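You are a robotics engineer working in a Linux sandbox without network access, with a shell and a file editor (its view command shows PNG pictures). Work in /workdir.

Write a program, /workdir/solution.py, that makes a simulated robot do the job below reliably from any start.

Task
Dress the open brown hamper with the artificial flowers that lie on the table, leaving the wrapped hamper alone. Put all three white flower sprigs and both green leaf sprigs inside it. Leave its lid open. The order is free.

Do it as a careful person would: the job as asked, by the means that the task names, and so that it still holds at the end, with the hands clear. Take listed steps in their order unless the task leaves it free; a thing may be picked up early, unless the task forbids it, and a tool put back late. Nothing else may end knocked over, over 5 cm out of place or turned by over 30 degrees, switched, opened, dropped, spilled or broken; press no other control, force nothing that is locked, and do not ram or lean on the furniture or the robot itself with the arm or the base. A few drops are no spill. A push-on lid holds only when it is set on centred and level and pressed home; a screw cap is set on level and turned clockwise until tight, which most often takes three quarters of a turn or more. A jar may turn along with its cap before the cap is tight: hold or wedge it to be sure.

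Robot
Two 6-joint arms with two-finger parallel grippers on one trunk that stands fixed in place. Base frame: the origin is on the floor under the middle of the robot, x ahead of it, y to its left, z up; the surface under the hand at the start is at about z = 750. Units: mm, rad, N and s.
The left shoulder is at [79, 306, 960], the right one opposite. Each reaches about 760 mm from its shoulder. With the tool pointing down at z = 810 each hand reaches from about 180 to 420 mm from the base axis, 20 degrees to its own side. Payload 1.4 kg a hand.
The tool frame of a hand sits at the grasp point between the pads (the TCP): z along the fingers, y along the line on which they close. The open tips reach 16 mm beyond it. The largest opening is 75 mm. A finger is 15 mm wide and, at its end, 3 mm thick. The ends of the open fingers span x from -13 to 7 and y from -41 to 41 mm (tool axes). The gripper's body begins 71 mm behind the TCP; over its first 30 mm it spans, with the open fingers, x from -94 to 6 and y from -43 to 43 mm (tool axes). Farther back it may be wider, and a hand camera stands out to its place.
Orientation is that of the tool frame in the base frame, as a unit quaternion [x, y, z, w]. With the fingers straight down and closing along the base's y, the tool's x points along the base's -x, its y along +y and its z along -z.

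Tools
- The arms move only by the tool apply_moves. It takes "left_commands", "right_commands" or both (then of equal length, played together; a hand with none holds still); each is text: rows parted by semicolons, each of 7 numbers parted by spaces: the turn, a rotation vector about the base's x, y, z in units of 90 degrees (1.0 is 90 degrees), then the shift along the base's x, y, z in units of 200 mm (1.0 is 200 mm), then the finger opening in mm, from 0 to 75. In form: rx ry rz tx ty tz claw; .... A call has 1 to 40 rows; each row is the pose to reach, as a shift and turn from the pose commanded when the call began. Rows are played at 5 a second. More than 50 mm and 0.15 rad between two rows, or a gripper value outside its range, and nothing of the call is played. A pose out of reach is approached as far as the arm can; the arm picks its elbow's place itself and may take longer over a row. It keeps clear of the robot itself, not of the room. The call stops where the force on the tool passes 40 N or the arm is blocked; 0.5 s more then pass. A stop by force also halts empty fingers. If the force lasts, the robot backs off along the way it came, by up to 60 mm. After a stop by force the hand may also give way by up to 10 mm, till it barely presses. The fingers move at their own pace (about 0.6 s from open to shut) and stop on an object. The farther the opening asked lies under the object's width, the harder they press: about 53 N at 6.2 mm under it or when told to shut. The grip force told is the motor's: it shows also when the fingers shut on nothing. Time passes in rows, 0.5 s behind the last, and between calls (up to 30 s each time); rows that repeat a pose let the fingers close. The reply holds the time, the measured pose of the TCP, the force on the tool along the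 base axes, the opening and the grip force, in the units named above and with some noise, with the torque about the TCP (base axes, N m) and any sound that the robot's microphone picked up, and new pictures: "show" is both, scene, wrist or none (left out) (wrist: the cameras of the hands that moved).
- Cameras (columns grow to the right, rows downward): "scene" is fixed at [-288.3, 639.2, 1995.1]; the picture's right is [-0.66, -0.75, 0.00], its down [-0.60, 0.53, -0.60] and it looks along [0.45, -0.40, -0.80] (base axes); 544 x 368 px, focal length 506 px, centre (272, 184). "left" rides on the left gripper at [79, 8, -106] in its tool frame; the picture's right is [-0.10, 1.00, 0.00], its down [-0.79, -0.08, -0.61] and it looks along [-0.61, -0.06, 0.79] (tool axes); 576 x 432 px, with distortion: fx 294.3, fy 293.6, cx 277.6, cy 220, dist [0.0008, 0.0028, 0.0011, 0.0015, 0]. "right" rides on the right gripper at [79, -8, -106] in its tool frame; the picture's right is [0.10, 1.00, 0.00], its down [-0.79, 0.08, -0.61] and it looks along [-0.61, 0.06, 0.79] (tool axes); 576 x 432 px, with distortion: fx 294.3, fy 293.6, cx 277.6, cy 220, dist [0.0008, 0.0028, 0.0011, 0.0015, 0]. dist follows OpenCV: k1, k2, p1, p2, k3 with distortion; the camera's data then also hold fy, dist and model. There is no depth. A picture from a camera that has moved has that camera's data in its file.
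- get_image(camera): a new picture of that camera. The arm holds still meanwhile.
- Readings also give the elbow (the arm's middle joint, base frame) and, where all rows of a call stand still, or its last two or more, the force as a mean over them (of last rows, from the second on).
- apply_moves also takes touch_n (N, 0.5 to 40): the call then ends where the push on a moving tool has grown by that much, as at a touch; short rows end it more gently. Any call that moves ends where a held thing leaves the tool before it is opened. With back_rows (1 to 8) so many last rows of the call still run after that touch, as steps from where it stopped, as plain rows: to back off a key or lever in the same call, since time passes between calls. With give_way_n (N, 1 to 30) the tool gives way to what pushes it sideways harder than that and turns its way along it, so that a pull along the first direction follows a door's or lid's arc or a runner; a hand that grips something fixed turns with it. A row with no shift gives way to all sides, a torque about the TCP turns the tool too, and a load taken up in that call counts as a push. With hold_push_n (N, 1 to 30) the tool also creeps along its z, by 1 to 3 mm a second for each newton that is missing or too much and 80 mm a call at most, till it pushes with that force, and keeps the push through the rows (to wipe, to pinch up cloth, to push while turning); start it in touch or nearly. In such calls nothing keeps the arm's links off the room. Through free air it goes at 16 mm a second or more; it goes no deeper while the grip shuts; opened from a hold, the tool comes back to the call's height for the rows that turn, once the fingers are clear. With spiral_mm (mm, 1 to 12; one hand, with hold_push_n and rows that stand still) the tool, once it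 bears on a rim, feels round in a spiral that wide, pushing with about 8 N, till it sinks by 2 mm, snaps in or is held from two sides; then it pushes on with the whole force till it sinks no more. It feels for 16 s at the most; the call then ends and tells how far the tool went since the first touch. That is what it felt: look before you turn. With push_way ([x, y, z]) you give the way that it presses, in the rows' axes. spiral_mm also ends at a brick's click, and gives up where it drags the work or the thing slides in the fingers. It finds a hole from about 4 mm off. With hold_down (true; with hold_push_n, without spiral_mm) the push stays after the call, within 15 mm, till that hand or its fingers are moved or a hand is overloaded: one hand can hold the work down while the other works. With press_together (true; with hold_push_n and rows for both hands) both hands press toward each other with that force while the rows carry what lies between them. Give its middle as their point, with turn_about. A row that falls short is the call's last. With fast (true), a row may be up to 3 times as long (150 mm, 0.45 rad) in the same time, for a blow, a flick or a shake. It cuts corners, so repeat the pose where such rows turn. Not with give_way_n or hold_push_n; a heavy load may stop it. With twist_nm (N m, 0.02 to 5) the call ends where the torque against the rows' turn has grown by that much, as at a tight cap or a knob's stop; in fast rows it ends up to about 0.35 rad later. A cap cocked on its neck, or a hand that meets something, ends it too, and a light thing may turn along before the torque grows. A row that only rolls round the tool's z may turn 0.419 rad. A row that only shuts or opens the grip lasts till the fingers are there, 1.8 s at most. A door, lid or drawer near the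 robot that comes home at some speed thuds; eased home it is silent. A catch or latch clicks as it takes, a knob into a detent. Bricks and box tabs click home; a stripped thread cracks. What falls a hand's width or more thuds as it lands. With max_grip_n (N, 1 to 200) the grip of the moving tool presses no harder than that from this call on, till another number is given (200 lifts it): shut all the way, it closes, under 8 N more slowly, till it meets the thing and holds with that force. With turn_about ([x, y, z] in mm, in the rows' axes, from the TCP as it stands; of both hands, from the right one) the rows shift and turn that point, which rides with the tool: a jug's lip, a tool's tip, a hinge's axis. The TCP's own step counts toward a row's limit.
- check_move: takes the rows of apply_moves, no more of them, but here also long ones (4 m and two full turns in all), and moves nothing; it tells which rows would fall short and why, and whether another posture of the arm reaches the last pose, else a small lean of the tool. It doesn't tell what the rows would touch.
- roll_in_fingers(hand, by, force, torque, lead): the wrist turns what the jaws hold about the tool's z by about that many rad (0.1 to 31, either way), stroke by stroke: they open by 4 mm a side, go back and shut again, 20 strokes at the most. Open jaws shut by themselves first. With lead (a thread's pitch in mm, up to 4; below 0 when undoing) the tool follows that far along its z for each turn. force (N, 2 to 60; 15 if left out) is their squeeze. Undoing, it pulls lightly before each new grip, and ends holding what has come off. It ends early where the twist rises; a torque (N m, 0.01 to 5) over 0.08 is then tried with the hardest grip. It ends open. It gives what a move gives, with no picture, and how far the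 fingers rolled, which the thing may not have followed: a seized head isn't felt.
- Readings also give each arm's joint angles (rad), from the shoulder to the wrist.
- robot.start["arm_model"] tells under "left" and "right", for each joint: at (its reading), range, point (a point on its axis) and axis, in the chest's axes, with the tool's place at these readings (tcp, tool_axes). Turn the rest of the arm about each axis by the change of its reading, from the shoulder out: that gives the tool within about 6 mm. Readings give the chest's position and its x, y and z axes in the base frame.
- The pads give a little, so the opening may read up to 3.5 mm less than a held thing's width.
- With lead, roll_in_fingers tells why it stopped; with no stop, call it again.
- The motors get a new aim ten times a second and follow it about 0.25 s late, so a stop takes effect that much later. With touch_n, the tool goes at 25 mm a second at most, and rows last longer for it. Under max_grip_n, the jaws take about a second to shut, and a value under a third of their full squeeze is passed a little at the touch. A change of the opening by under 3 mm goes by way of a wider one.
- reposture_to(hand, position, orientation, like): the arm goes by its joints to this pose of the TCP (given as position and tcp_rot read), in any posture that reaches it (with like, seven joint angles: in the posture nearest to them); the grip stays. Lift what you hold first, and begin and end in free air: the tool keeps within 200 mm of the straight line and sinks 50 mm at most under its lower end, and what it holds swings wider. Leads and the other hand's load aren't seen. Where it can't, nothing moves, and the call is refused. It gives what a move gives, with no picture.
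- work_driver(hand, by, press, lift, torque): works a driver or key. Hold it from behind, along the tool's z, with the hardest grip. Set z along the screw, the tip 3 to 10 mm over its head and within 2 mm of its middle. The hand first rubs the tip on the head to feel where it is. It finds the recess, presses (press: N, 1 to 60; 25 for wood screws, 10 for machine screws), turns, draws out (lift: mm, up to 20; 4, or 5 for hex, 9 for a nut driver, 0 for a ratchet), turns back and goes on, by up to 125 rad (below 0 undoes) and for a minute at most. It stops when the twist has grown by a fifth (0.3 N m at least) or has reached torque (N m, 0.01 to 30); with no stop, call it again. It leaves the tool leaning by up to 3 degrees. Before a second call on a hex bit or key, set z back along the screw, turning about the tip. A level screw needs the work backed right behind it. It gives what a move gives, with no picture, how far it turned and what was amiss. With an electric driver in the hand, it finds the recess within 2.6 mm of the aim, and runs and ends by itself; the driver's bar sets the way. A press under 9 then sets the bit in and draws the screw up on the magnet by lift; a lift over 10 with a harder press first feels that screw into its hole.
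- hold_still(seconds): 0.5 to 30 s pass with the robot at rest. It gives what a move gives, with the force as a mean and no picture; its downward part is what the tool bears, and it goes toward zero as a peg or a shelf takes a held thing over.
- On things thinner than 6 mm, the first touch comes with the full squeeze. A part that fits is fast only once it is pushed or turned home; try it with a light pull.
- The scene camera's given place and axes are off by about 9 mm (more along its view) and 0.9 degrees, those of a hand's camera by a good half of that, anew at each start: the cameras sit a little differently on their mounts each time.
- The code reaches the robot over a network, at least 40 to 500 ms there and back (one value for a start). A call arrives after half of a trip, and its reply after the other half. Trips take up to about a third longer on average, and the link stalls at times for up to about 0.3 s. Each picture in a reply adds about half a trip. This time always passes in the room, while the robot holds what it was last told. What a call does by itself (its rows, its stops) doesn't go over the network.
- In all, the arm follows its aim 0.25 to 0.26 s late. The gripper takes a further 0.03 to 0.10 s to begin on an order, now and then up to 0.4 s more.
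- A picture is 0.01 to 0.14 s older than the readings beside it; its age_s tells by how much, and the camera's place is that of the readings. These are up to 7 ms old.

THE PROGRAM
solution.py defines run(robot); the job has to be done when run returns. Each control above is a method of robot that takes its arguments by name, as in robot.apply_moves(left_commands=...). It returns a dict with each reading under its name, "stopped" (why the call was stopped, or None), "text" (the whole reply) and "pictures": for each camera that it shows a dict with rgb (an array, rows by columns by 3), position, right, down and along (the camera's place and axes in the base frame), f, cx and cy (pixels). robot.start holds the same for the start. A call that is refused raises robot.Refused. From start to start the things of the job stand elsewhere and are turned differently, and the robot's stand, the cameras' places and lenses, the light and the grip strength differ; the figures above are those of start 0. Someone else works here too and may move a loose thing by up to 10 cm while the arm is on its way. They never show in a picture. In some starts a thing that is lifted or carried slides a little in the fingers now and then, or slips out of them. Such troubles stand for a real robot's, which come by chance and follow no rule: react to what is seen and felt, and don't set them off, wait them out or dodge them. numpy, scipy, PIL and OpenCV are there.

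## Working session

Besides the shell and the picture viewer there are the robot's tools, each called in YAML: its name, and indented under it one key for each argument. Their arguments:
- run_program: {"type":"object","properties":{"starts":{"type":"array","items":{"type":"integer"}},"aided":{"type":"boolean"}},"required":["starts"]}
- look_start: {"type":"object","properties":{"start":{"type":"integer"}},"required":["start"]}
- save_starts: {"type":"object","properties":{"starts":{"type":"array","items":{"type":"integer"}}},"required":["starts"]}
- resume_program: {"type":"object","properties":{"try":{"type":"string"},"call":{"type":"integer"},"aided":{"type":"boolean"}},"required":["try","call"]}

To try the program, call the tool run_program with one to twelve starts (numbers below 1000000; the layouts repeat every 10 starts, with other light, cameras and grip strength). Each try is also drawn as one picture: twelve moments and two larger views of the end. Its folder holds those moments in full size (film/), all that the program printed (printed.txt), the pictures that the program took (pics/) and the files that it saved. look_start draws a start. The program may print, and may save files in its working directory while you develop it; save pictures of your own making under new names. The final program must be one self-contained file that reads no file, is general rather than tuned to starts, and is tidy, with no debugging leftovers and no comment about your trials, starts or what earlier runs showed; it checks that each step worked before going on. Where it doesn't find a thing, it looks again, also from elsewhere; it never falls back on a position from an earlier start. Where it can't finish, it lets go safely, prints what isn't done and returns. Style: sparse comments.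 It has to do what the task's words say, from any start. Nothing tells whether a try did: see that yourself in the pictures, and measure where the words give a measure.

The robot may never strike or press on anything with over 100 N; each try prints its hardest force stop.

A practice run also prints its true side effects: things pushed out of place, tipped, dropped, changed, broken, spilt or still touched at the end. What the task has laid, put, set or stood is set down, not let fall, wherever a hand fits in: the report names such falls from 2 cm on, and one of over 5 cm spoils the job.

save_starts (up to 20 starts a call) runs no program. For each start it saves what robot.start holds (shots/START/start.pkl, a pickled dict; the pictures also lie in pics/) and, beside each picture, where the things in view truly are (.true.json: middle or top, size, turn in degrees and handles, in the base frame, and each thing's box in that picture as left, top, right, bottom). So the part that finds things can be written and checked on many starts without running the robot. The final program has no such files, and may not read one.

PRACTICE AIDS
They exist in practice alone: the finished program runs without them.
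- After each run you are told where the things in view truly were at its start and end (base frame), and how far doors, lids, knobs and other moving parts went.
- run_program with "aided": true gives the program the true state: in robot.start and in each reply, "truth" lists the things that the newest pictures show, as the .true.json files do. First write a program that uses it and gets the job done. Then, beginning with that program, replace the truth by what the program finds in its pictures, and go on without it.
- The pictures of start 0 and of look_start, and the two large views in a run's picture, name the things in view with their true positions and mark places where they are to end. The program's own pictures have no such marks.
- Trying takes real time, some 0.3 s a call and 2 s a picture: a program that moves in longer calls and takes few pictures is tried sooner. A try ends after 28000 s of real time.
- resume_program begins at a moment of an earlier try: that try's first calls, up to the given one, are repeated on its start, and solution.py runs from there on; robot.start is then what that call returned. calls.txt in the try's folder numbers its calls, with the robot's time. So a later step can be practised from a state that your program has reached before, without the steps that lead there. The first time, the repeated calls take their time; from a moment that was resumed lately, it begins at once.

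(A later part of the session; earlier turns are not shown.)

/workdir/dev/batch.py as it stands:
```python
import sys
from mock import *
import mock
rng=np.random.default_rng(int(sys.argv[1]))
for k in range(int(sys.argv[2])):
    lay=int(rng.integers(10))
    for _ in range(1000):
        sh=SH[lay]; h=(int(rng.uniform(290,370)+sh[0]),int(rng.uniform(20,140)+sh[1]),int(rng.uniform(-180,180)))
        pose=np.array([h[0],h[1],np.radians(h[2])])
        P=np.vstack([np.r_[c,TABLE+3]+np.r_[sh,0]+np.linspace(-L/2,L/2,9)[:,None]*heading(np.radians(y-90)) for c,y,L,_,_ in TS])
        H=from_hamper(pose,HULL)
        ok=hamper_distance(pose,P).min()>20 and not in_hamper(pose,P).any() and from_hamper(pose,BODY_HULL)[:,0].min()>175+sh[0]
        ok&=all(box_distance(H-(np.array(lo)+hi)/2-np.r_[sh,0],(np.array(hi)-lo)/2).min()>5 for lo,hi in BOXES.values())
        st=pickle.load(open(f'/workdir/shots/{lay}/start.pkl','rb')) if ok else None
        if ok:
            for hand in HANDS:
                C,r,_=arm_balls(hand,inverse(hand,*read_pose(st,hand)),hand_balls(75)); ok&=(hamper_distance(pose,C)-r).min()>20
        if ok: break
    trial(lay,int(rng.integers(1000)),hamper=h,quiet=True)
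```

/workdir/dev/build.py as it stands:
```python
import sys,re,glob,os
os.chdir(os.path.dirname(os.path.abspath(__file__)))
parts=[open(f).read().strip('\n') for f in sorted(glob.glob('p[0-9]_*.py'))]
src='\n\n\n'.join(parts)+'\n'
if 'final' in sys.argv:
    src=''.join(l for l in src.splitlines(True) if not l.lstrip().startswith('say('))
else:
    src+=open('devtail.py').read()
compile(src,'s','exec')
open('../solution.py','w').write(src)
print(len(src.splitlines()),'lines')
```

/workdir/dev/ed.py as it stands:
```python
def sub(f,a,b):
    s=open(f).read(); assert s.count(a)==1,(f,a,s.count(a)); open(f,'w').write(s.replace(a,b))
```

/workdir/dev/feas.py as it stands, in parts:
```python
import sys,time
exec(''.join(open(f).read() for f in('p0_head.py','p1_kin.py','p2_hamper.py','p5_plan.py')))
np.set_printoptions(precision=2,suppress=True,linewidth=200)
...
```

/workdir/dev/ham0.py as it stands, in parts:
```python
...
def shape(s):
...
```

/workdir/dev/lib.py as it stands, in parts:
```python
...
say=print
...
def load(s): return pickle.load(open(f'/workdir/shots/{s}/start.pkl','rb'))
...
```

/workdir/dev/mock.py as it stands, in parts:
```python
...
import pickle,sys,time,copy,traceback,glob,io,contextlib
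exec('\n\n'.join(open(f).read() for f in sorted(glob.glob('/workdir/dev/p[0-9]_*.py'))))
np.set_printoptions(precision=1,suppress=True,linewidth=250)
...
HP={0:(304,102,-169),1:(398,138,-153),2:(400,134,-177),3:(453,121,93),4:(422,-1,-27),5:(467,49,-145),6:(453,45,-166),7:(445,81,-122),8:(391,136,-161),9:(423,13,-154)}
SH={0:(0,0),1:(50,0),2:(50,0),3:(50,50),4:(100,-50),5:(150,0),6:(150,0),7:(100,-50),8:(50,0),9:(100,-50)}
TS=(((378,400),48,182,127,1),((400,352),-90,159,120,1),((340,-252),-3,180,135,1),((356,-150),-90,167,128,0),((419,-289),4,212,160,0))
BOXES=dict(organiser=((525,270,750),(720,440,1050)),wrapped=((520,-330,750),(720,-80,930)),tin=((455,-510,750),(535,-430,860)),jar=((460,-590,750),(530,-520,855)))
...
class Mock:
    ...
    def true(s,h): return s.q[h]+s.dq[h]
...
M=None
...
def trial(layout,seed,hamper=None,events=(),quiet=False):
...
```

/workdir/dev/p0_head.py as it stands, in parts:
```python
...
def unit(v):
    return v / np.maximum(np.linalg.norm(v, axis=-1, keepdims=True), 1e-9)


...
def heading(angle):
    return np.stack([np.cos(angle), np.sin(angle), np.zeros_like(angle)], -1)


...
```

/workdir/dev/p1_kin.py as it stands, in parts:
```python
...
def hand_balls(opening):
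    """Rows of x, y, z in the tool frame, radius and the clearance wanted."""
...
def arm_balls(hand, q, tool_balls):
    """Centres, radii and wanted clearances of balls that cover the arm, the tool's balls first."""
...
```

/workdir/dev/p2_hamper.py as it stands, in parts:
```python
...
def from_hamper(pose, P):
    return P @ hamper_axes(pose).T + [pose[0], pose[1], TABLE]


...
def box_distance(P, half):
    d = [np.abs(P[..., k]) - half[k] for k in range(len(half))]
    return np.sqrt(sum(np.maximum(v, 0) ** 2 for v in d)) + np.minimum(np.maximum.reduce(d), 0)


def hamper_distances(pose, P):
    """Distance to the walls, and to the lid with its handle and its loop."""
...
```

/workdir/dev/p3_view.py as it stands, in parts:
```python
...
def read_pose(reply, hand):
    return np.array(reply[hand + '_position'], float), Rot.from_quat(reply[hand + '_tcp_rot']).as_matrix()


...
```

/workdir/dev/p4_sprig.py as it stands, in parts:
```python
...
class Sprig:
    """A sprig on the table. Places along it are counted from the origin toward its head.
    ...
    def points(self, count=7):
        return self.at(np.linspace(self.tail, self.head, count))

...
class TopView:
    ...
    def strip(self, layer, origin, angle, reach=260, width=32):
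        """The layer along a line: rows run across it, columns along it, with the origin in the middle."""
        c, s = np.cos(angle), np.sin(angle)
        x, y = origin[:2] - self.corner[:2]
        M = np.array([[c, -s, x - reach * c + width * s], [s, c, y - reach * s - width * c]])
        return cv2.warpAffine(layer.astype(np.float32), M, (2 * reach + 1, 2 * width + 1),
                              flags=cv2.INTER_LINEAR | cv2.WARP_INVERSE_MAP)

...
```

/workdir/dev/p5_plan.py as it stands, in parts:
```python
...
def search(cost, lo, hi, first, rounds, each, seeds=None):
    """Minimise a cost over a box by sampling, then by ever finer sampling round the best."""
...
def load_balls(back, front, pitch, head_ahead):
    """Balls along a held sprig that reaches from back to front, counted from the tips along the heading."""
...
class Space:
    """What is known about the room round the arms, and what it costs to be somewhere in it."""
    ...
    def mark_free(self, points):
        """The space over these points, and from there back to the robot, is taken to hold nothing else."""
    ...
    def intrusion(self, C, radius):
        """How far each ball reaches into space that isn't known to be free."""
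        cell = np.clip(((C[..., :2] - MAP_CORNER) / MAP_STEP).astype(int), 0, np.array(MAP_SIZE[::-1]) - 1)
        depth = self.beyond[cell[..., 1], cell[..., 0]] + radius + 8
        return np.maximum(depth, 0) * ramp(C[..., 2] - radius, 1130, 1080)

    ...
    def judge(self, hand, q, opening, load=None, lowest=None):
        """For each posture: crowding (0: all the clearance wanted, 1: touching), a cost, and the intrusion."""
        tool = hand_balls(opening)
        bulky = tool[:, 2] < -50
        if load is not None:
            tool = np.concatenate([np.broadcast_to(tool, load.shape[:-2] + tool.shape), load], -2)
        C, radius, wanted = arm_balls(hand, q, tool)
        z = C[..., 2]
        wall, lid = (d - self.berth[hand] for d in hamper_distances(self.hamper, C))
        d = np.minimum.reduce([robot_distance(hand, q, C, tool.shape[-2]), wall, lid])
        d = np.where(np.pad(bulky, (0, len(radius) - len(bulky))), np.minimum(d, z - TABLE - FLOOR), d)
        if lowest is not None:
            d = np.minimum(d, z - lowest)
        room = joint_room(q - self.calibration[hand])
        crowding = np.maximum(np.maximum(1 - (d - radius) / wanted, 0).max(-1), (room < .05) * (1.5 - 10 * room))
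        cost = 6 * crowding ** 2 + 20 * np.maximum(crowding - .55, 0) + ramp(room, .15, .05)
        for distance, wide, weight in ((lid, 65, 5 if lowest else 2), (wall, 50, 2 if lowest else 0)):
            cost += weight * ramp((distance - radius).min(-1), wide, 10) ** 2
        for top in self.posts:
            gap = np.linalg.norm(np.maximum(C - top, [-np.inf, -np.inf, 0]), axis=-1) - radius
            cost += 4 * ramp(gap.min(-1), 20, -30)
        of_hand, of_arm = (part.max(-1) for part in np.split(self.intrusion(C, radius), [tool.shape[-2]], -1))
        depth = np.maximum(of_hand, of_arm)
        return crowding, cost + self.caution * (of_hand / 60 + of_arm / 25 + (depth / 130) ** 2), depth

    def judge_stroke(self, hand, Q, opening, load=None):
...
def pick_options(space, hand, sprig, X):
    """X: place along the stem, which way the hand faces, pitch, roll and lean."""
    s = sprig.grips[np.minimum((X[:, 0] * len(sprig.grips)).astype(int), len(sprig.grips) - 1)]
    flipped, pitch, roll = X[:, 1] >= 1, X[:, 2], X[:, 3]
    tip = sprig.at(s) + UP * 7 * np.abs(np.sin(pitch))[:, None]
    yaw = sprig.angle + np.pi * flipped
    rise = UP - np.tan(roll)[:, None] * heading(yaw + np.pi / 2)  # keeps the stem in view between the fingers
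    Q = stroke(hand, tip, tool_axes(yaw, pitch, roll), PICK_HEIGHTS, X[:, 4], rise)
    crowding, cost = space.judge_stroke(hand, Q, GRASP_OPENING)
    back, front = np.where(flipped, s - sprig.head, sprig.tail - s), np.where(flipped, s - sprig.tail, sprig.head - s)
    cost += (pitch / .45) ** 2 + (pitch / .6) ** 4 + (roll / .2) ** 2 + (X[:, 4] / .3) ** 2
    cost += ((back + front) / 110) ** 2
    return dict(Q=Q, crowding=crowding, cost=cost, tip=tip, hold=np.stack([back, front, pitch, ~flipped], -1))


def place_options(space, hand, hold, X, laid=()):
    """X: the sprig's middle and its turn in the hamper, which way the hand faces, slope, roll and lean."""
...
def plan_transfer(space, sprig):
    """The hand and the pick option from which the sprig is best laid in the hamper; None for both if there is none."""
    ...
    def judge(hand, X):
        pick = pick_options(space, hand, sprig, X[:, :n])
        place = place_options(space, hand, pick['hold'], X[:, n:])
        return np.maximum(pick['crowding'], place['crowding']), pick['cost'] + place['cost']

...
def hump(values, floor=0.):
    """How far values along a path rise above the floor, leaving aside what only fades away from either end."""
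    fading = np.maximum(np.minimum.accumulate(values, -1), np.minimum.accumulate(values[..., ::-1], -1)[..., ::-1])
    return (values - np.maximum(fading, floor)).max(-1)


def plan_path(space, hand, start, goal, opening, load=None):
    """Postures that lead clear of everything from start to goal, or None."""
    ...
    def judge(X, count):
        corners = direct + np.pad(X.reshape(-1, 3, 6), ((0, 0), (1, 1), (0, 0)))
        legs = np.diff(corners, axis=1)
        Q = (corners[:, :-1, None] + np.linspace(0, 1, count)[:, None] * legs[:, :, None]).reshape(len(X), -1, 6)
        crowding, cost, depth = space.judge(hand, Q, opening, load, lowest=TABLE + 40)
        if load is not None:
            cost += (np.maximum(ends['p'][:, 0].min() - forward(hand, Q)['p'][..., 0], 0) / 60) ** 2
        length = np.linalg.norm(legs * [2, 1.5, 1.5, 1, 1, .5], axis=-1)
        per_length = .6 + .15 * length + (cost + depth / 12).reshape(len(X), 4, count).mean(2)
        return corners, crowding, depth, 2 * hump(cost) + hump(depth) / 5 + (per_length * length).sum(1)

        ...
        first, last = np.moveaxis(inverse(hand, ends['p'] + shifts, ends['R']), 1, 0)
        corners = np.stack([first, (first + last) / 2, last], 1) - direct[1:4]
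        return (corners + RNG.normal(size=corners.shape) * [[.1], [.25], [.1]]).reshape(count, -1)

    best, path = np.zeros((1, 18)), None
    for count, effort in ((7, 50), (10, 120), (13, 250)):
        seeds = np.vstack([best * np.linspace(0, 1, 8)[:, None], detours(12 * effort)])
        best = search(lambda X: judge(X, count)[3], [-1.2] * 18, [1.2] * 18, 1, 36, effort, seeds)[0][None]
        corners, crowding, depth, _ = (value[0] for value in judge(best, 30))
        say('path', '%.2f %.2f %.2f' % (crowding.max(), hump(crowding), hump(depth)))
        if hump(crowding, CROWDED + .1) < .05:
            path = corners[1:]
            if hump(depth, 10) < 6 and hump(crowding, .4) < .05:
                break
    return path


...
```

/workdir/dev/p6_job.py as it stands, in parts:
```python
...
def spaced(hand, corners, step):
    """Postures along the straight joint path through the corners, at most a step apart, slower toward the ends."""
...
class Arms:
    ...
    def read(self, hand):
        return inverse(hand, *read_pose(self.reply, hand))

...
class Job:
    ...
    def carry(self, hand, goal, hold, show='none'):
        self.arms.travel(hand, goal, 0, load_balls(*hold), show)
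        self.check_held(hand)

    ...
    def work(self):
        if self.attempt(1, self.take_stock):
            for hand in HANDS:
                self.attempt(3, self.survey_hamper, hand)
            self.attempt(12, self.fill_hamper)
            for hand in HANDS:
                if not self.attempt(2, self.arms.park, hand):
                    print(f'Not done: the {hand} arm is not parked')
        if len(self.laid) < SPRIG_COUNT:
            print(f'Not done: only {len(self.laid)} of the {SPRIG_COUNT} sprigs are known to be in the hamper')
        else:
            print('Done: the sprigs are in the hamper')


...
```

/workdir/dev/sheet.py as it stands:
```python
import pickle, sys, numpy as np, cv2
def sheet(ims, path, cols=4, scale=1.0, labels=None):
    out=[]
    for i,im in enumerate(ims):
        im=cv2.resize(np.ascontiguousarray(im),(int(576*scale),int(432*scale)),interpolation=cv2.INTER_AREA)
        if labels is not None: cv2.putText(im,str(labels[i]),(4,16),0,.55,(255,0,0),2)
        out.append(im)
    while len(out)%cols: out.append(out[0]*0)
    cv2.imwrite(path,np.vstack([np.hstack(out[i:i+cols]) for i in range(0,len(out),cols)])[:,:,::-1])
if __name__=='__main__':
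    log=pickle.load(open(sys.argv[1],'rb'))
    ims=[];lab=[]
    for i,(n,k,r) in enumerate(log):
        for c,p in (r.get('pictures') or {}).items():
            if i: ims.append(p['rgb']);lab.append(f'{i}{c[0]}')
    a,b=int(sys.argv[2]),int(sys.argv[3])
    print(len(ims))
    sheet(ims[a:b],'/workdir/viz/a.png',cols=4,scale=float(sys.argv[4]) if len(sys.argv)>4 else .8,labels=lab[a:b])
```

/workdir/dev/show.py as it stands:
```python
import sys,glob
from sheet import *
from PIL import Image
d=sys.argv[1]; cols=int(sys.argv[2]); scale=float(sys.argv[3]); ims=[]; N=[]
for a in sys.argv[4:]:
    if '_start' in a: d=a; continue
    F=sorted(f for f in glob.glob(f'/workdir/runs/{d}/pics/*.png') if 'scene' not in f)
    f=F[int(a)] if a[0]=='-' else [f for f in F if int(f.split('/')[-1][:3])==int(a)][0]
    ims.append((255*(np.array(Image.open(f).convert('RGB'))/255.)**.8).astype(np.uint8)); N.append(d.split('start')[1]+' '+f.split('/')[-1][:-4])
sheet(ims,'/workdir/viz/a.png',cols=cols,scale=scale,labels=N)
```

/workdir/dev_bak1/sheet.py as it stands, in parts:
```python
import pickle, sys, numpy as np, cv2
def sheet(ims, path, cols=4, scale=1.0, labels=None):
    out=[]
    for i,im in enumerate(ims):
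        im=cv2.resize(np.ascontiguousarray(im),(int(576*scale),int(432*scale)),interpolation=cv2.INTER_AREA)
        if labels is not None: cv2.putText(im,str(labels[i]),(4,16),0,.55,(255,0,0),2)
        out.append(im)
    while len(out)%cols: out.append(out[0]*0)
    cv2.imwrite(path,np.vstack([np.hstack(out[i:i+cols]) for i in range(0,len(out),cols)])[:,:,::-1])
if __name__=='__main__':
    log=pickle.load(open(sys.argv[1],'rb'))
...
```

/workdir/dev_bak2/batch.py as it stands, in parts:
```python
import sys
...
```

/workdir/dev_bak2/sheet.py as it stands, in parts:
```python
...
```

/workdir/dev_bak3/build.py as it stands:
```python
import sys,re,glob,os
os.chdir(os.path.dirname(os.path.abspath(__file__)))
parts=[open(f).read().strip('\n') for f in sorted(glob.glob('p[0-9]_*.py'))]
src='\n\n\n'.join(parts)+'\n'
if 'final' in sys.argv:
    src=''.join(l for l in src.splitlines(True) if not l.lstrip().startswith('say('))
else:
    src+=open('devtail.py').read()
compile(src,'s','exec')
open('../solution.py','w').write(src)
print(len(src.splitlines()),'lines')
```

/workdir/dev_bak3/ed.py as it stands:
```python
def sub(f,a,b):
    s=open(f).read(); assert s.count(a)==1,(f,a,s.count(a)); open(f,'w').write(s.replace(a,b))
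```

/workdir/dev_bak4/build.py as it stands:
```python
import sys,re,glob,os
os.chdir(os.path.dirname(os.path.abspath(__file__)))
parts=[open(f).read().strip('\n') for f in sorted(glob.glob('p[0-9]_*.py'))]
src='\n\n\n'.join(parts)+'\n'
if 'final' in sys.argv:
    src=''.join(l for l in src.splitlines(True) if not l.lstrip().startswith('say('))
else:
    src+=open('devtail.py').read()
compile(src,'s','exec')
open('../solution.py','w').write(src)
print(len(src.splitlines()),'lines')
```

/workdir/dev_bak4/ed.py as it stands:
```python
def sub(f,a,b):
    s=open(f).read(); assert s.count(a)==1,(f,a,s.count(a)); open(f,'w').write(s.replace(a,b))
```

```bash
cd /workdir/dev; export OMP_NUM_THREADS=1; cat > seeds.py <<'E'
import sys
from mock import *
for a in sys.argv[1:]:
    with contextlib.redirect_stdout(io.StringIO()) as o: M=trial(int(a)%10,int(a),quiet=True)
    print(a,[p['state'] for p in M.sprigs].count('in'),'t%.0f'%M.t,{k:v if v[2:] else v[0] for k,v in M.worst.items() if k!='joint' and v[0]<30},o.getvalue().split('falls')[1].split(']',1)[1].strip()[:150].replace("'Done: the sprigs are in the hamper'",''),flush=True)
E
python3 seeds.py 17 27 37 47 14 24 34 15 10
```

```text
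17 5 t290 {'wall': 9, 'lid': (9, 32, 'l17', 'place/hover/travel', '[506 304 969]'), 'organiser': (3, 32, 'l49', 'place/hover/travel', '[ 611  316 1052]')} []
27 5 t300 {'self': 27, 'wall': 14, 'lid': (10, 19, 'l17', 'place/hover/travel', '[488 297 956]'), 'organiser': (7, 36, 'l38', 'place/hover/travel', '[ 616  311 1046]')} []
37 5 t308 {'wall': 17, 'lid': (11, 33, 'l17', 'place/hover/travel', '[509 306 960]'), 'organiser': (-5, 33, 'l49', 'place/hover/travel', '[ 618  325 1043]')} []
47 5 t291 {'self': 15, 'wall': 10, 'lid': (18, 49, 'l32', 'pick', '[ 411  346 1086]'), 'organiser': (8, 50, 'l38', 'place/hover/travel', '[ 615  303 1016]')} []
14 5 t291 {'wall': 10, 'lid': 22, 'organiser': (6, 75, 'l26', 'pick', '[580 306 934]')} []
24 5 t293 {'wall': 12, 'lid': 25, 'organiser': (5, 77, 'l26', 'pick', '[581 311 931]')} []
34 5 t271 {'wall': 10, 'lid': 24, 'organiser': (-3, 74, 'l26', 'pick', '[589 302 942]')} []
15 5 t288 {'wall': 13} []
10 5 t286 {'wall': 15, 'organiser': 21, 'wrapped': 27} []
```

```bash
cd /workdir; python3 - <<'E'
import json,glob
seen=set()
for f in sorted(glob.glob('shots/*/pics/*.true.json')+glob.glob('shots/*/*.true.json')):
    s=int(f.split('/')[1])
    if s%10 not in(0,7): continue
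    T=json.load(open(f)); T=T if isinstance(T,list) else T.get('things',T)
    for t in T:
        n=t.get('name') if isinstance(t,dict) else t
        if any(w in n for w in('organiser','tape','glue','packed','film')) and (s%10,n) not in seen: seen.add((s%10,n)); print(s,{k:v for k,v in t.items() if k!='box'})
E
cd dev; python3 show.py 027_start30234 3 .8 $(ls ../runs/027_start30234/pics/*left.png | xargs -n1 basename | cut -c1-3 | tail -9 | tr '\n' ' ')
```

```text
0 {'name': 'glue stick', 'centre': [600.0, 390.0, 1009.0], 'size': [25.0, 24.0, 97.0], 'yaw': -90.0, 'tilt': 0, 'foot_top_z': [961.0, 1058.0]}
10 {'name': 'tape dispenser', 'centre': [595.0, 325.0, 895.0], 'size': [150.0, 58.0, 72.0], 'yaw': -90.0, 'tilt': 0, 'foot_top_z': [859.0, 931.0]}
10 {'name': 'shrink film', 'centre': [676.0, -211.0, 903.0], 'corners': [[848.0, -302.0, 883.0], [801.0, -59.0, 1021.0], [516.0, -97.0, 1038.0], [546.0, -371.0, 858.0]], 'top_z': 1078.0}
107 {'name': 'tape dispenser', 'centre': [695.0, 275.0, 895.0], 'size': [150.0, 58.0, 72.0], 'yaw': -90.0, 'tilt': 0, 'foot_top_z': [859.0, 931.0]}
107 {'name': 'glue stick', 'centre': [700.0, 340.0, 1009.0], 'size': [25.0, 24.0, 97.0], 'yaw': -90.0, 'tilt': 0, 'foot_top_z': [961.0, 1058.0]}
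107 {'name': 'shrink film', 'centre': [776.0, -261.0, 903.0], 'corners': [[948.0, -352.0, 883.0], [901.0, -109.0, 1021.0], [616.0, -147.0, 1038.0], [646.0, -421.0, 859.0]], 'top_z': 1078.0}
```

View /workdir/runs/027_start30127/film.png

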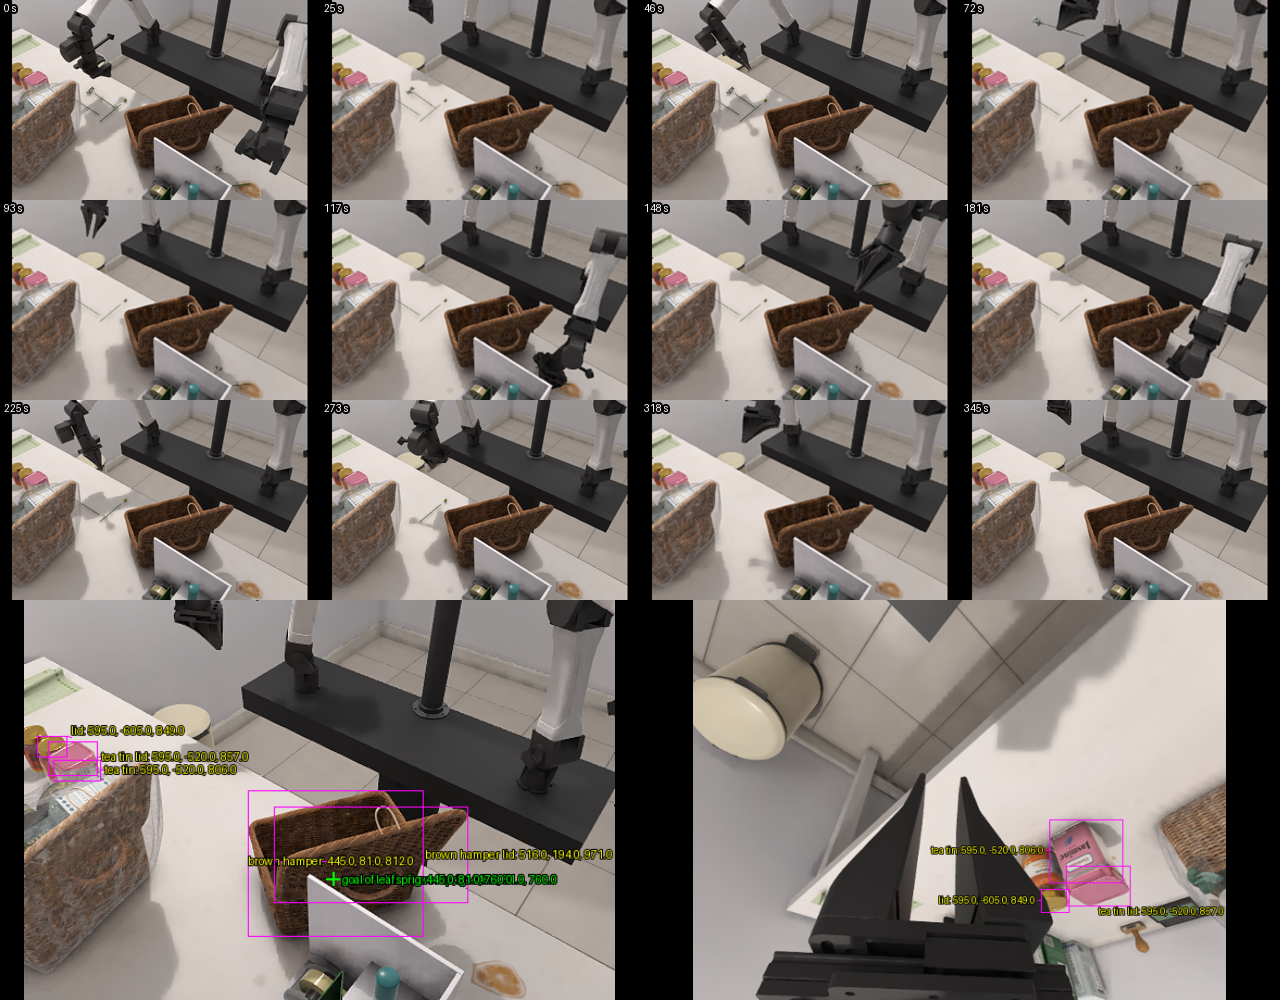

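```bash
mkdir -p /tmp/v2 && cd /tmp/v2 && export OMP_NUM_THREADS=1 && cp /workdir/dev/{mock,seeds,sheet}.py . && cp /workdir/dev_bak4/p[0-9]_*.py . && cp /workdir/dev/p2_hamper.py . && sed -i "s#/workdir/dev/p\[#/tmp/v2/p[#" mock.py && python3 seeds.py 17 27 37 14 24 34
```

```text
17 5 t274 {'self': 14, 'wall': 14, 'lid': (9, 45, 'l16', 'place/hover/travel', '[522 297 966]'), 'organiser': (11, 45, 'l38', 'place/hover/travel', '[ 612  307 1014]')} []
27 5 t281 {'self': 26, 'wall': 9, 'lid': (9, 54, 'l1', 'pick/travel', '[360 257 921]'), 'organiser': 27} []
37 5 t291 {'wall': 14, 'lid': (11, 31, 'l17', 'place/hover/travel', '[ 450  313 1064]'), 'organiser': 28} []
14 5 t264 {'wall': 9, 'lid': (13, 33, 'l1', 'look/travel', '[ 266  134 1053]'), 'organiser': 18} []
24 5 t258 {'wall': 8, 'lid': (12, 51, 'l1', 'look/travel', '[ 272  146 1061]'), 'organiser': (-4, 73, 'l26', 'pick', '[590 309 945]')} []
34 5 t269 {'self': 22, 'wall': 14, 'lid': (17, 20, 'l3', 'look/travel', '[ 270  142 1078]'), 'organiser': 22} []
```

```bash
cd /workdir/dev; export OMP_NUM_THREADS=1; cat > gap.py <<'E'
"""Plans for the sprigs on known layouts: true clearances of the pick stroke and of the carry."""
import sys, mock
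from mock import *
mock.say=lambda *a:None
class Cal(dict):
    def __missing__(s,k): return np.zeros(6)
def sprig(k,sh):
    c,y,L,st,w=TS[k]; a=np.radians(y-90)
    return Sprig(np.r_[c,TABLE]+sh,a,-L/2,st-L/2,L/2,True,np.arange(12-L/2,st-L/2-12),22,None)
def clear(space,hand,Q,sh,load=None):
    tool=hand_balls(30 if load is None else 0); tool=tool if load is None else np.vstack([tool,load])
    C,r,_=arm_balls(hand,Q,tool); out=[(hamper_distances(space.hamper,C)[1]-r).min()]
    for k in('organiser','wrapped'):
        lo,hi=np.array(BOXES[k])+sh; out.append((box_distance(C-(lo+hi)/2,(hi-lo)/2)-r).min())
    return '/'.join('%.0f'%min(v,99) for v in out)+' d%.0f'%space.intrusion(C,r).max()
for a in sys.argv[1:]:
    lay,k=map(int,a.split(':')); sh=np.r_[SH[lay],0]; h=HP[lay]
    for seed in range(3):
        mock.RNG=np.random.default_rng(seed)
        space=Space(Cal(hamper=np.array([h[0],h[1],np.radians(h[2])]))); space.berth=dict.fromkeys(HANDS,0.); space.mark_free(from_hamper(space.hamper,HULL))
        S=[sprig(j,sh) for j in range(5)]
        for s in S: space.mark_free(s.points())
        st=pickle.load(open(f'/workdir/shots/{lay}/start.pkl','rb'))
        for hand in HANDS: space.mark_free(np.array(st[hand+'_position'])+45*heading(np.arange(8)*np.pi/4))
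        hand,x=plan_transfer(space,S[k])
        if hand is None: print(a,'none'); continue
        o=pick_options(space,hand,S[k],x[None]); hold=o['hold'][0]
        y,c=search(lambda X:place_options(space,hand,np.tile(hold,(len(X),1)),X)['cost'],PLACE_LO,PLACE_HI,4000,16,200); p=place_options(space,hand,hold[None],y[None])
        path=plan_path(space,hand,o['Q'][0,-1],p['Q'][0,-1],0,load_balls(*hold))
        print(a,hand[0],(x*[100,1,57,57,57]).round(),'cost %.1f %.1f'%(o['cost'][0],c),'pick',clear(space,hand,o['Q'][0],sh),'carry',path is not None and clear(space,hand,spaced(hand,np.vstack([o['Q'][0,-1],path]),8),sh,load_balls(*hold)),'place',clear(space,hand,p['Q'][0],sh,load_balls(*hold)),flush=True)
E
python3 gap.py 4:1 7:1 7:0 3:3 0:1
```

```text
4:1 l [100.   1.  -5.  -0.   2.] cost 2.5 1.3 pick 55/6/99 d40 carry 58/13/99 d36 place 26/99/99 d0
4:1 l [84.  2.  5.  0.  2.] cost 1.8 2.0 pick 71/21/99 d29 carry 62/30/99 d27 place 22/99/99 d0
4:1 l [100.   1.  -0.   0.   3.] cost 1.8 2.0 pick 66/21/99 d29 carry 63/30/99 d26 place 24/99/99 d0
7:1 l [ 88.   1.   6. -16.   0.] cost 8.5 0.0 pick 16/31/99 d89 carry 28/5/99 d89 place 59/99/99 d0
7:1 l [ 82.   2.   8. -18.   2.] cost 8.6 0.0 pick 19/31/99 d93 carry 33/9/99 d93 place 60/99/99 d0
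7:1 l [ 78.   2.   9. -18.   6.] cost 8.7 0.0 pick 19/31/99 d92 carry 31/0/99 d92 place 59/99/99 d0
7:0 l [17.  0. 14.  8.  3.] cost 4.7 2.2 pick 26/99/99 d42 carry 28/89/99 d22 place 62/99/99 d0
7:0 l [85.  1. 30.  6.  6.] cost 5.9 0.6 pick 21/95/99 d54 carry 23/88/99 d29 place 44/99/99 d0
7:0 l [92.  1. 32.  5.  9.] cost 6.2 0.5 pick 21/91/99 d52 carry 16/42/99 d40 place 50/99/99 d0
3:3 r [100.   2.   1.  19.   5.] cost 5.7 3.5 pick 30/99/72 d37 carry 33/99/84 d26 place 18/99/95 d0
3:3 r [93.  2.  3. 19.  0.] cost 5.6 3.6 pick 29/99/71 d40 carry 32/99/84 d32 place 18/99/93 d0
3:3 r [88.  2. -3. 18.  3.] cost 7.0 3.0 pick 28/99/46 d65 carry 28/99/84 d57 place 19/99/94 d0
0:1 l [81.  2. 15. -0.  4.] cost 1.2 0.3 pick 37/55/99 d11 carry 36/49/99 d11 place 54/99/99 d0
0:1 l [81.  2. 15. -0.  5.] cost 1.2 0.3 pick 37/55/99 d11 carry 37/50/99 d8 place 52/99/99 d0
0:1 l [79.  2. 16. -0.  5.] cost 1.2 0.2 pick 37/54/99 d15 carry 37/50/99 d12 place 52/99/99 d0
```

```bash
cd /workdir/dev; export OMP_NUM_THREADS=1; python3 - <<'E'
from ed import sub
sub('p5_plan.py','''        of_hand, of_arm = (part.max(-1) for part in np.split(self.intrusion(C, radius), [tool.shape[-2]], -1))
        depth = np.maximum(of_hand, of_arm)
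        return crowding, cost + self.caution * (of_hand / 60 + of_arm / 25 + (depth / 130) ** 2), depth
''','''        parts = np.split(self.intrusion(C, radius), [len(bulky), tool.shape[-2]], -1)
        depths = np.stack([part.max(-1, initial=0) for part in parts])
        risk = depths[:2].max(0) / 60 + depths[2] / 15 + (depths.max(0) / 130) ** 2
        return crowding, cost + self.caution * risk, depths
''')
sub('p5_plan.py','''        """For each posture: crowding (0: all the clearance wanted, 1: touching), a cost, and the intrusion."""
''','''        """Each posture's crowding (0: all the clearance wanted, 1: touching), cost and intrusions (hand, load, arm)."""
''')
sub('p5_plan.py',"        crowding, cost, depth = space.judge(hand, Q, opening, load, lowest=TABLE + 40)","        crowding, cost, depths = space.judge(hand, Q, opening, load, lowest=TABLE + 40)")
sub('p5_plan.py',"(cost + depth / 12).reshape","(cost + depths.max(0) / 12).reshape")
sub('p5_plan.py',"        return corners, crowding, depth, 2 * hump(cost) + hump(depth) / 5 + (per_length * length).sum(1)",
"        excursion = hump(depths, 5).max(0)\n        return corners, crowding, excursion, 2 * hump(cost) + excursion / 4 + (per_length * length).sum(1)")
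sub('p5_plan.py',"        corners, crowding, depth, _ = (value[0] for value in judge(best, 30))","        corners, crowding, excursion, _ = (value[0] for value in judge(best, 30))")
sub('p5_plan.py',"hump(crowding), hump(depth)))","hump(crowding), excursion))")
sub('p5_plan.py',"if hump(depth, 10) < 6 and","if excursion < 8 and")
E
python3 gap.py 4:1 7:1 7:0 3:3 5:1 6:0
```

```text
4:1 l [93.  2.  3. -0.  1.] cost 2.2 2.3 pick 74/27/99 d26 carry 66/31/99 d22 place 23/99/99 d0
4:1 l [97.  2.  4.  0.  2.] cost 2.0 2.5 pick 77/32/99 d22 carry 52/38/99 d19 place 21/99/99 d0
4:1 l [100.   1.   8.  -0.   0.] cost 1.3 3.2 pick 90/46/99 d11 carry 60/48/99 d11 place 18/99/99 d0
7:1 l [ 78.   2.  36. -14.   9.] cost 8.5 0.9 pick 24/99/99 d43 carry 26/53/99 d44 place 35/99/99 d0
7:1 l [ 77.   2.  37. -13.  10.] cost 8.5 1.0 pick 22/99/99 d43 carry 32/55/99 d40 place 36/99/99 d0
7:1 l [ 88.   2.   6. -16.   3.] cost 10.2 0.1 pick 16/31/99 d87 carry 25/32/99 d87 place 60/99/99 d0
7:0 l [85.  1. 33. 10.  8.] cost 6.6 0.8 pick 12/99/99 d31 carry 13/93/99 d6 place 41/99/99 d0
7:0 l [41.  0. -0. -5.  1.] cost 8.1 0.4 pick 20/40/99 d68 carry 15/41/99 d68 place 53/99/99 d0
7:0 l [91.  1. 34.  7.  5.] cost 7.1 0.4 pick 19/98/99 d40 carry 18/90/99 d22 place 45/99/99 d0
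3:3 l [85.  2. 39. 13.  9.] cost 7.3 2.5 pick 18/99/99 d0 carry 22/99/87 d26 place 30/99/92 d0
3:3 l [75.  1. 41. 13.  3.] cost 8.1 1.6 pick 17/99/99 d0 carry 19/99/87 d22 place 29/99/92 d0
3:3 r [100.   1.   4.  19.   6.] cost 6.1 4.1 pick 28/99/81 d27 carry 36/99/84 d26 place 16/99/99 d0
5:1 l [73.  2. 19.  1.  4.] cost 1.1 0.3 pick 48/61/99 d11 carry 45/50/99 d8 place 55/99/99 d0
5:1 l [69.  2. 20.  1.  3.] cost 1.2 0.2 pick 48/62/99 d11 carry 46/50/99 d8 place 53/99/99 d0
5:1 l [74.  1. 19.  1.  3.] cost 1.0 0.2 pick 48/62/99 d11 carry 44/48/99 d8 place 50/99/99 d0
6:0 l [78.  0.  4. 11.  1.] cost 1.4 0.1 pick 69/61/99 d17 carry 64/76/99 d12 place 59/99/99 d0
6:0 l [79.  0.  4. 12.  7.] cost 1.6 0.1 pick 67/63/99 d17 carry 64/92/99 d17 place 60/99/99 d0
6:0 l [84.  1.  7. 11.  2.] cost 1.5 0.0 pick 68/64/99 d17 carry 69/82/99 d12 place 60/99/99 d0
```

```bash
cd /workdir/dev; export OMP_NUM_THREADS=1; sed -i 's#depths\[2\] / 15#depths[2] / 20#; s#(pitch / .6) \*\* 4#(pitch / .52) ** 4#' p5_plan.py; python3 gap.py 4:1 7:1 7:0 3:3 3:4
```

```text
4:1 l [84.  1.  9. -0.  6.] cost 1.5 2.9 pick 85/36/99 d19 carry 60/51/99 d11 place 22/99/99 d0
4:1 l [84.  2.  5. -0.  2.] cost 2.1 2.1 pick 73/23/99 d29 carry 49/30/99 d27 place 22/99/99 d0
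4:1 l [91.  1.  3.  0.  1.] cost 2.1 1.9 pick 69/21/99 d29 carry 61/25/99 d29 place 24/99/99 d0
7:1 l [ 82.   2.   8. -17.   3.] cost 9.3 0.0 pick 19/31/99 d92 carry 18/33/99 d92 place 60/99/99 d0
7:1 l [ 81.   2.   8. -17.   3.] cost 9.3 0.0 pick 18/31/99 d92 carry 17/39/99 d92 place 60/99/99 d0
7:1 l [ 89.   2.   6. -16.   2.] cost 9.2 0.1 pick 16/32/99 d88 carry 23/33/99 d88 place 60/99/99 d0
7:0 l [14.  0. 10.  7.  7.] cost 5.7 1.6 pick 19/99/99 d42 carry 21/88/99 d15 place 62/99/99 d0
7:0 l [75.  0. 28.  7.  9.] cost 6.0 1.1 pick 18/99/99 d42 carry 17/90/99 d12 place 38/99/99 d0
7:0 l [0. 1. 8. 9. 4.] cost 5.8 1.4 pick 20/99/99 d40 carry 22/90/99 d15 place 64/99/99 d0
3:3 r [100.   1.   4.  19.   6.] cost 5.7 3.9 pick 28/99/82 d27 carry 37/99/85 d26 place 16/99/99 d0
3:3 r [79.  2. 13. 20.  1.] cost 5.3 4.9 pick 29/99/92 d20 carry 34/99/84 d26 place 15/99/90 d0
3:3 r [100.   2.   1.  18.   3.] cost 6.0 3.5 pick 29/99/71 d37 carry 38/99/85 d27 place 18/99/98 d0
3:4 r [ 77.   2. -11. -13.   3.] cost 4.5 2.2 pick 40/99/61 d42 carry 32/99/99 d18 place 22/99/99 d0
3:4 r [ 59.   0. -14.  14.   0.] cost 4.7 1.9 pick 75/99/58 d42 carry 31/99/93 d22 place 24/99/99 d0
3:4 r [ 90.   2. -15. -14.   0.] cost 4.9 1.8 pick 48/99/61 d42 carry 39/99/98 d22 place 24/99/99 d0
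```

```bash
cd /workdir/dev; export OMP_NUM_THREADS=1; python3 seeds.py 17 27 37 14 24 23 33 10 11 12 15 16 18 19; python3 batch.py 12 8 | sed -E "s/'(jar|tin|arms|self|wrapped|organiser|wall|lid)': \([0-9]+, [0-9]+\),? ?//g" | cut -c1-330
```

```text
17 5 t295 {'wall': 8, 'lid': (15, 43, 'l32', 'pick', '[ 413  343 1086]'), 'organiser': 27} []
27 5 t293 {'self': 29, 'wall': 11, 'lid': (14, 77, 'l31', 'pick', '[ 436  345 1061]'), 'tin': 27} []
37 5 t301 {'wall': 16, 'lid': (14, 62, 'l31', 'pick', '[ 437  344 1066]'), 'organiser': 29} []
14 5 t292 {'wall': 7, 'lid': 25, 'organiser': 17} []
24 5 t264 {'wall': 13, 'lid': 25, 'organiser': (4, 74, 'l26', 'pick', '[582 305 948]')} []
23 5 t305 {'self': 23, 'wall': 9, 'lid': (21, 36, 'r33', 'place', '[ 281  -23 1093]')} []
33 5 t294 {'wall': 12, 'lid': (20, 21, 'r33', 'place', '[ 282  -18 1088]')} []
10 5 t277 {'self': 18, 'wall': 13, 'organiser': 21} []
11 5 t280 {'wall': 11, 'lid': (11, 65, 'l15', 'pick', '[432 339 880]')} []
12 5 t294 {'wall': 4, 'lid': (21, 26, 'l14', 'pick/travel', '[494 314 934]')} ['Step given up: the fingers missed the stem', ]
15 5 t278 {'wall': 15} []
16 5 t262 {'wall': 13} []
Still running in the background as job /tmp/bash_jobs.1000/e24a65f0d595 (pid 8529).
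```

```bash
tail -10 /tmp/bash_jobs.1000/e24a65f0d595/stdout; cat /tmp/bash_jobs.1000/e24a65f0d595/stderr | tail -3; cd /workdir/dev; export OMP_NUM_THREADS=1; python3 mock.py 12 | grep -B14 -A3 "missed" | cut -c1-170 | grep -v "path\|hamper \["
```

```text
18 5 t311 {'wall': 15, 'lid': (14, 82, 'l16', 'pick', '[466 339 922]'), 'organiser': 28} []
19 5 t265 {'wall': 14} []
RESULT 6 250 (515, 42, -115) 5 t318 calls 95 pics 51 cpu 46 {'joint': 9, } falls [6, 4, 10, 6, 9] ['Done: the sprigs are in the hamper']
RESULT 5 349 (511, 122, -178) 5 t296 calls 88 pics 49 cpu 46 {'joint': 9, } falls [8, 7, 10, 7, 11] ['Done: the sprigs are in the hamper']
RESULT 4 541 (426, 26, 153) 5 t291 calls 90 pics 53 cpu 50 {'joint': 9, 'lid': (16, 14, 'r28', 'pick', '[ 495 -222  997]'), } falls [5, 6, 2, 4, 9] ['Done: the sprigs are in the hamper']
RESULT 2 258 (402, 129, 82) 5 t293 calls 90 pics 59 cpu 63 {'joint': 9, 'wall': (-7, 83, 'r39', 'place', '[271 127 808]'), 'lid': (8, 84, 'r33', 'place', '[ 252   -9 1106]'), } falls [19, 1, 5, 33, 26] ['Done: the sprigs are in the hamper']
RESULT 8 600 (396, 84, 20) 5 t274 calls 86 pics 49 cpu 41 {'joint': 4, } falls [11, 8, 9, 7, 12] ['Done: the sprigs are in the hamper']
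RESULT 7 906 (412, -3, 160) 5 t275 calls 87 pics 49 cpu 48 {'joint': 9, 'lid': (10, 43, 'r7', 'pick', '[ 458 -195  871]'), } falls [5, 7, 9, 2, 5] ['Done: the sprigs are in the hamper']
RESULT 9 943 (428, 66, 87) 5 t287 calls 87 pics 49 cpu 40 {'joint': 6, 'lid': (15, 9, 'r3', 'pick/travel', '[ 469 -166  964]'), } falls [11, 5, 9, 8, 13] ['Done: the sprigs are in the hamper']
RESULT 5 949 (446, 127, 0) 5 t285 calls 85 pics 49 cpu 46 {'joint': 9, 'lid': (21, 67, 'r24', 'place', '[392 187 894]'), } falls [10, 14, 6, 12, 11] ['Done: the sprigs are in the hamper']
```

```bash
cd /workdir/dev; export OMP_NUM_THREADS=1; python3 -c "
from mock import *
trial(2,12)" | grep -B18 -A3 "missed" | cut -c1-170 | grep -v "path\|hamper \[" | head -24
```

```text
[64 t206] down [1.3 0.2 2.7] [1.3 0.3 2.7] [0. 0. 0.]
[67 t212] laid 181
[67 t212] look right gain 0.99 cost -19.3
[69 t221] found [<[ 471. -289.] a274 L221 st163 r22 W>]
[69 t221] transfer right <[ 471. -289.] a274 L221 st163 r22 W> [76.5  0.3 13.6 14.7  1. ] cost 5.7 False 1
[70 t224] match 4 0.04 [33. 41. 48. 47. 32.  6. 16. 36. 36. 36. 41.]
[70 t224] again (array([-0.5, -4.1,  0. ]), 0)
[71 t226] match 4 0.09 [34. 43. 50. 49. 28. 10. 17. 35. 37. 37. 34.]
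[71 t226] again (array([ 0.2, -4. ,  0. ]), 0)
[71 t226] low [-10.9   6.   28.1] offset -0.5
[72 t229] pressed [ 7.9  1.4 -1.8] [ 7.8  1.4 12.1] [0. 0. 0.]
[73 t230] eased [ 9.8  1.4 -1.7] [0. 0. 0.]
[74 t232] grip 0.0 [14.7  1.3 -1.7]
Step given up: the fingers missed the stem
[76 t236] look right gain 0.98 cost -19.3
```

```bash
cd /workdir/dev; cat > lateral.py <<'E'
from lib import *
import re
rows=[]
for d in sorted(glob.glob('/workdir/runs/0*_start*')):
    n=int(d.split('/')[-1][:3])
    if not int(sys.argv[1])<=n<=int(sys.argv[2]) or n in(15,16,17,18,22,23): continue
    try: L=pickle.load(open(d+'/log.pkl','rb')); S=open(d+'/say.txt').read().splitlines()
    except Exception: continue
    for l in S:
        m=re.match(r'\[(\d+) t\d+\] (low|eased|grip \S+) \[(.*?)\]',l)
        if not m: continue
        i=int(m[1]); h=[h for h in HANDS if L[i][1].get(h+'_commands')][0]; p,R=read_pose(L[i][2],h); v=np.array(m[3].split(),float)
        side=unit(R[:,1]*[1,1,0]); out=unit((p-ROOT[h])*[1,1,0]); sg=np.sign(R[2,1]); side=side*sg
        if m[2]=='low': cur=[abs(np.degrees(np.arcsin(R[2,1]))),side@out,v@side]
        elif m[2]=='eased': cur.append(v@side)
        else: rows.append(cur+[float(m[2].split()[1])]); 
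A=np.array(rows); print(len(A),'lateral at eased: mean %.1f sd %.1f max %.1f'%(A[:,3].mean(),A[:,3].std(),abs(A[:,3]).max()),'widths',np.percentile(A[:,4],[0,10,50]))
for name,m in(('side along reach',A[:,1]>.6),('side against reach',A[:,1]<-.6),('across',abs(A[:,1])<=.6)): print(name,m.sum(),'low %.1f eased %.1f sd %.1f'%(A[m,2].mean(),A[m,3].mean(),A[m,3].std()))
if len(sys.argv)>3: print(A[A[:,0]>8])
E
python3 lateral.py 12 28; python3 build.py
```

```text
92 lateral at eased: mean 0.4 sd 2.4 max 5.9 widths [0.  2.4 2.5]
side along reach 54 low 3.2 eased 0.1 sd 2.6
side against reach 2 low -2.2 eased 1.4 sd 0.4
across 36 low 0.5 eased 0.7 sd 2.1
1464 lines
```

run_program:
  starts: [30013,30127,30451]
  aided: true

```text
start 30013: the program ran to its end; ended at 383 s after 102 calls; force stops 0; side effects: none; picture: runs/030_start30013/film.png
truly, at the start (base frame, mm): white flower sprig middle [428.0, 450.0, 757.0], turned 48.0 degrees; brown hamper middle [453.0, 121.0, 812.0], turned 93.0 degrees; white flower sprig middle [450.0, 402.0, 755.0], turned -90.0 degrees; white flower sprig middle [390.0, -202.0, 757.0], turned -3.0 degrees; leaf sprig middle [406.0, -100.0, 755.0], turned -90.0 degrees; leaf sprig middle [469.0, -239.0, 756.0], turned 4.0 degrees; tea tin lid middle [545.0, -420.0, 857.0], turned -90.0 degrees; tea tin middle [545.0, -420.0, 806.0], turned -90.0 degrees; lid middle [545.0, -505.0, 849.0], turned -90.0 degrees; large brocade gift tub middle [654.0, -258.0, 900.0], turned 7.0 degrees; orange marmalade jar middle [545.0, -505.0, 801.0], turned -90.0 degrees; lemon tart box middle [653.0, -204.0, 887.0], turned 5.0 degrees; sponge middle [570.0, 610.0, 766.0]; brown hamper lid middle [460.0, -13.0, 971.0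], turned to 110.0 degrees (shut 0.0, open 110.0); prayer mat case middle [655.0, -111.0, 954.0], turned 21.0 degrees; lid middle [545.0, -590.0, 842.0], turned -90.0 degrees
truly, at the end (base frame, mm): white flower sprig middle [447.0, 124.0, 775.0], turned 101.0 degrees; brown hamper middle [453.0, 121.0, 812.0], turned 93.0 degrees; white flower sprig middle [485.0, 166.0, 763.0], turned -86.0 degrees; white flower sprig middle [486.0, 95.0, 764.0], turned -113.0 degrees; leaf sprig middle [441.0, 139.0, 762.0], turned 71.0 degrees; leaf sprig middle [459.0, 114.0, 763.0], turned -105.0 degrees; tea tin lid middle [545.0, -420.0, 857.0], turned -90.0 degrees; lid middle [545.0, -505.0, 849.0], turned -90.0 degrees; tea tin middle [545.0, -420.0, 806.0], turned -90.0 degrees; lid middle [545.0, -590.0, 842.0], turned -90.0 degrees; orange marmalade jar middle [545.0, -505.0, 801.0], turned -90.0 degrees; honey jar middle [545.0, -590.0, 798.0], turned -90.0 degrees
truly, parts that move: brown hamper lid turns from 0 (shut) to 110 (open) degrees: 110 at the start, 110 to 110 on the way, 110 at the end; packed hamper lid turns from 0 (shut) to 110 (open) degrees: 109.5 at the start, 109.5 to 109.5 on the way, 109.5 at the end; spray bottle trigger turns from 0 (shut) to 20 (open) degrees: -0 at the start, -0 to -0 on the way, -0 at the end
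Done: the sprigs are in the hamper

start 30127: the program ran to its end; ended at 324 s after 88 calls; force stops 0; side effects: none; picture: runs/030_start30127/film.png
truly, at the start (base frame, mm): white flower sprig middle [478.0, 350.0, 757.0], turned 48.0 degrees; brown hamper middle [445.0, 81.0, 812.0], turned -122.0 degrees; white flower sprig middle [500.0, 302.0, 755.0], turned -90.0 degrees; white flower sprig middle [440.0, -302.0, 757.0], turned -3.0 degrees; leaf sprig middle [456.0, -200.0, 755.0], turned -90.0 degrees; leaf sprig middle [519.0, -339.0, 756.0], turned 4.0 degrees; brown hamper lid middle [516.0, 194.0, 971.0], turned to 110.0 degrees (shut 0.0, open 110.0); sponge middle [620.0, 510.0, 766.0]; tea tin lid middle [595.0, -520.0, 857.0], turned -90.0 degrees; tea tin middle [595.0, -520.0, 806.0], turned -90.0 degrees; lemon tart box middle [703.0, -304.0, 887.0], turned 5.0 degrees; large brocade gift tub middle [704.0, -358.0, 900.0], turned 7.0 degrees; tape dispenser middle [695.0, 275.0, 895.0], turned -90.0 degrees; glue stick middle [700.0, 340.0, 1009.0], turned -90.0 degrees; lid middle [595.0, -605.0, 849.0], turned -90.0 degrees; orange marmalade jar middle [595.0, -605.0, 801.0], turned -90.0 degrees
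truly, at the end (base frame, mm): white flower sprig middle [439.0, 67.0, 764.0], turned 58.0 degrees; brown hamper middle [445.0, 81.0, 812.0], turned -122.0 degrees; white flower sprig middle [450.0, 39.0, 762.0], turned -127.0 degrees; white flower sprig middle [468.0, 87.0, 764.0], turned 62.0 degrees; leaf sprig middle [462.0, 125.0, 762.0], turned -107.0 degrees; leaf sprig middle [454.0, 78.0, 778.0], turned 48.0 degrees; tea tin lid middle [595.0, -520.0, 857.0], turned -90.0 degrees; brown hamper lid middle [516.0, 194.0, 971.0], turned to 110.0 degrees (shut 0.0, open 110.0); tea tin middle [595.0, -520.0, 806.0], turned -90.0 degrees; lid middle [595.0, -605.0, 849.0], turned -90.0 degrees
truly, parts that move: brown hamper lid turns from 0 (shut) to 110 (open) degrees: 110 at the start, 110 to 110 on the way, 110 at the end; packed hamper lid turns from 0 (shut) to 110 (open) degrees: 109.5 at the start, 109.5 to 109.5 on the way, 109.5 at the end
Done: the sprigs are in the hamper

start 30451: the program ran to its end; ended at 357 s after 93 calls; force stops 0; side effects: none; picture: runs/030_start30451/film.png
truly, at the start (base frame, mm): white flower sprig middle [428.0, 400.0, 757.0], turned 48.0 degrees; brown hamper middle [398.0, 138.0, 812.0], turned -153.0 degrees; white flower sprig middle [450.0, 352.0, 755.0], turned -90.0 degrees; white flower sprig middle [390.0, -252.0, 757.0], turned -3.0 degrees; leaf sprig middle [406.0, -150.0, 755.0], turned -90.0 degrees; leaf sprig middle [469.0, -289.0, 756.0], turned 4.0 degrees; tea tin lid middle [545.0, -470.0, 857.0], turned -90.0 degrees; tea tin middle [545.0, -470.0, 806.0], turned -90.0 degrees; large brocade gift tub middle [654.0, -308.0, 900.0], turned 7.0 degrees;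 lemon tart box middle [653.0, -254.0, 887.0], turned 5.0 degrees; sponge middle [570.0, 560.0, 766.0]; prayer mat case middle [655.0, -161.0, 954.0], turned 21.0 degrees; lid middle [545.0, -555.0, 849.0], turned -90.0 degrees; orange marmalade jar middle [545.0, -555.0, 801.0], turned -90.0 degrees; small brocade gift tub middle [734.0, -316.0, 908.0], turned 8.0 degrees; shrink film middle [726.0, -211.0, 903.0]
truly, at the end (base frame, mm): white flower sprig middle [376.0, 125.0, 764.0], turned 50.0 degrees; brown hamper middle [398.0, 138.0, 812.0], turned -153.0 degrees; white flower sprig middle [391.0, 114.0, 769.0], turned -155.0 degrees; white flower sprig middle [420.0, 154.0, 764.0], turned 27.0 degrees; leaf sprig middle [409.0, 136.0, 762.0], turned 45.0 degrees; leaf sprig middle [398.0, 155.0, 769.0], turned 37.0 degrees; tea tin lid middle [546.0, -472.0, 857.0], turned -88.0 degrees; lid middle [545.0, -555.0, 849.0], turned -90.0 degrees; tea tin middle [546.0, -472.0, 806.0], turned -88.0 degrees; orange marmalade jar middle [545.0, -555.0, 801.0], turned -90.0 degrees; lid middle [545.0, -640.0, 842.0], turned -90.0 degrees; brown hamper lid middle [518.0, 198.0, 971.0], turned to 110.0 degrees (shut 0.0, open 110.0)
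truly, parts that move: brown hamper lid turns from 0 (shut) to 110 (open) degrees: 110 at the start, 110 to 110 on the way, 110 at the end; packed hamper lid turns from 0 (shut) to 110 (open) degrees: 109.5 at the start, 109.5 to 109.5 on the way, 109.5 at the end
Done: the sprigs are in the hamper
```

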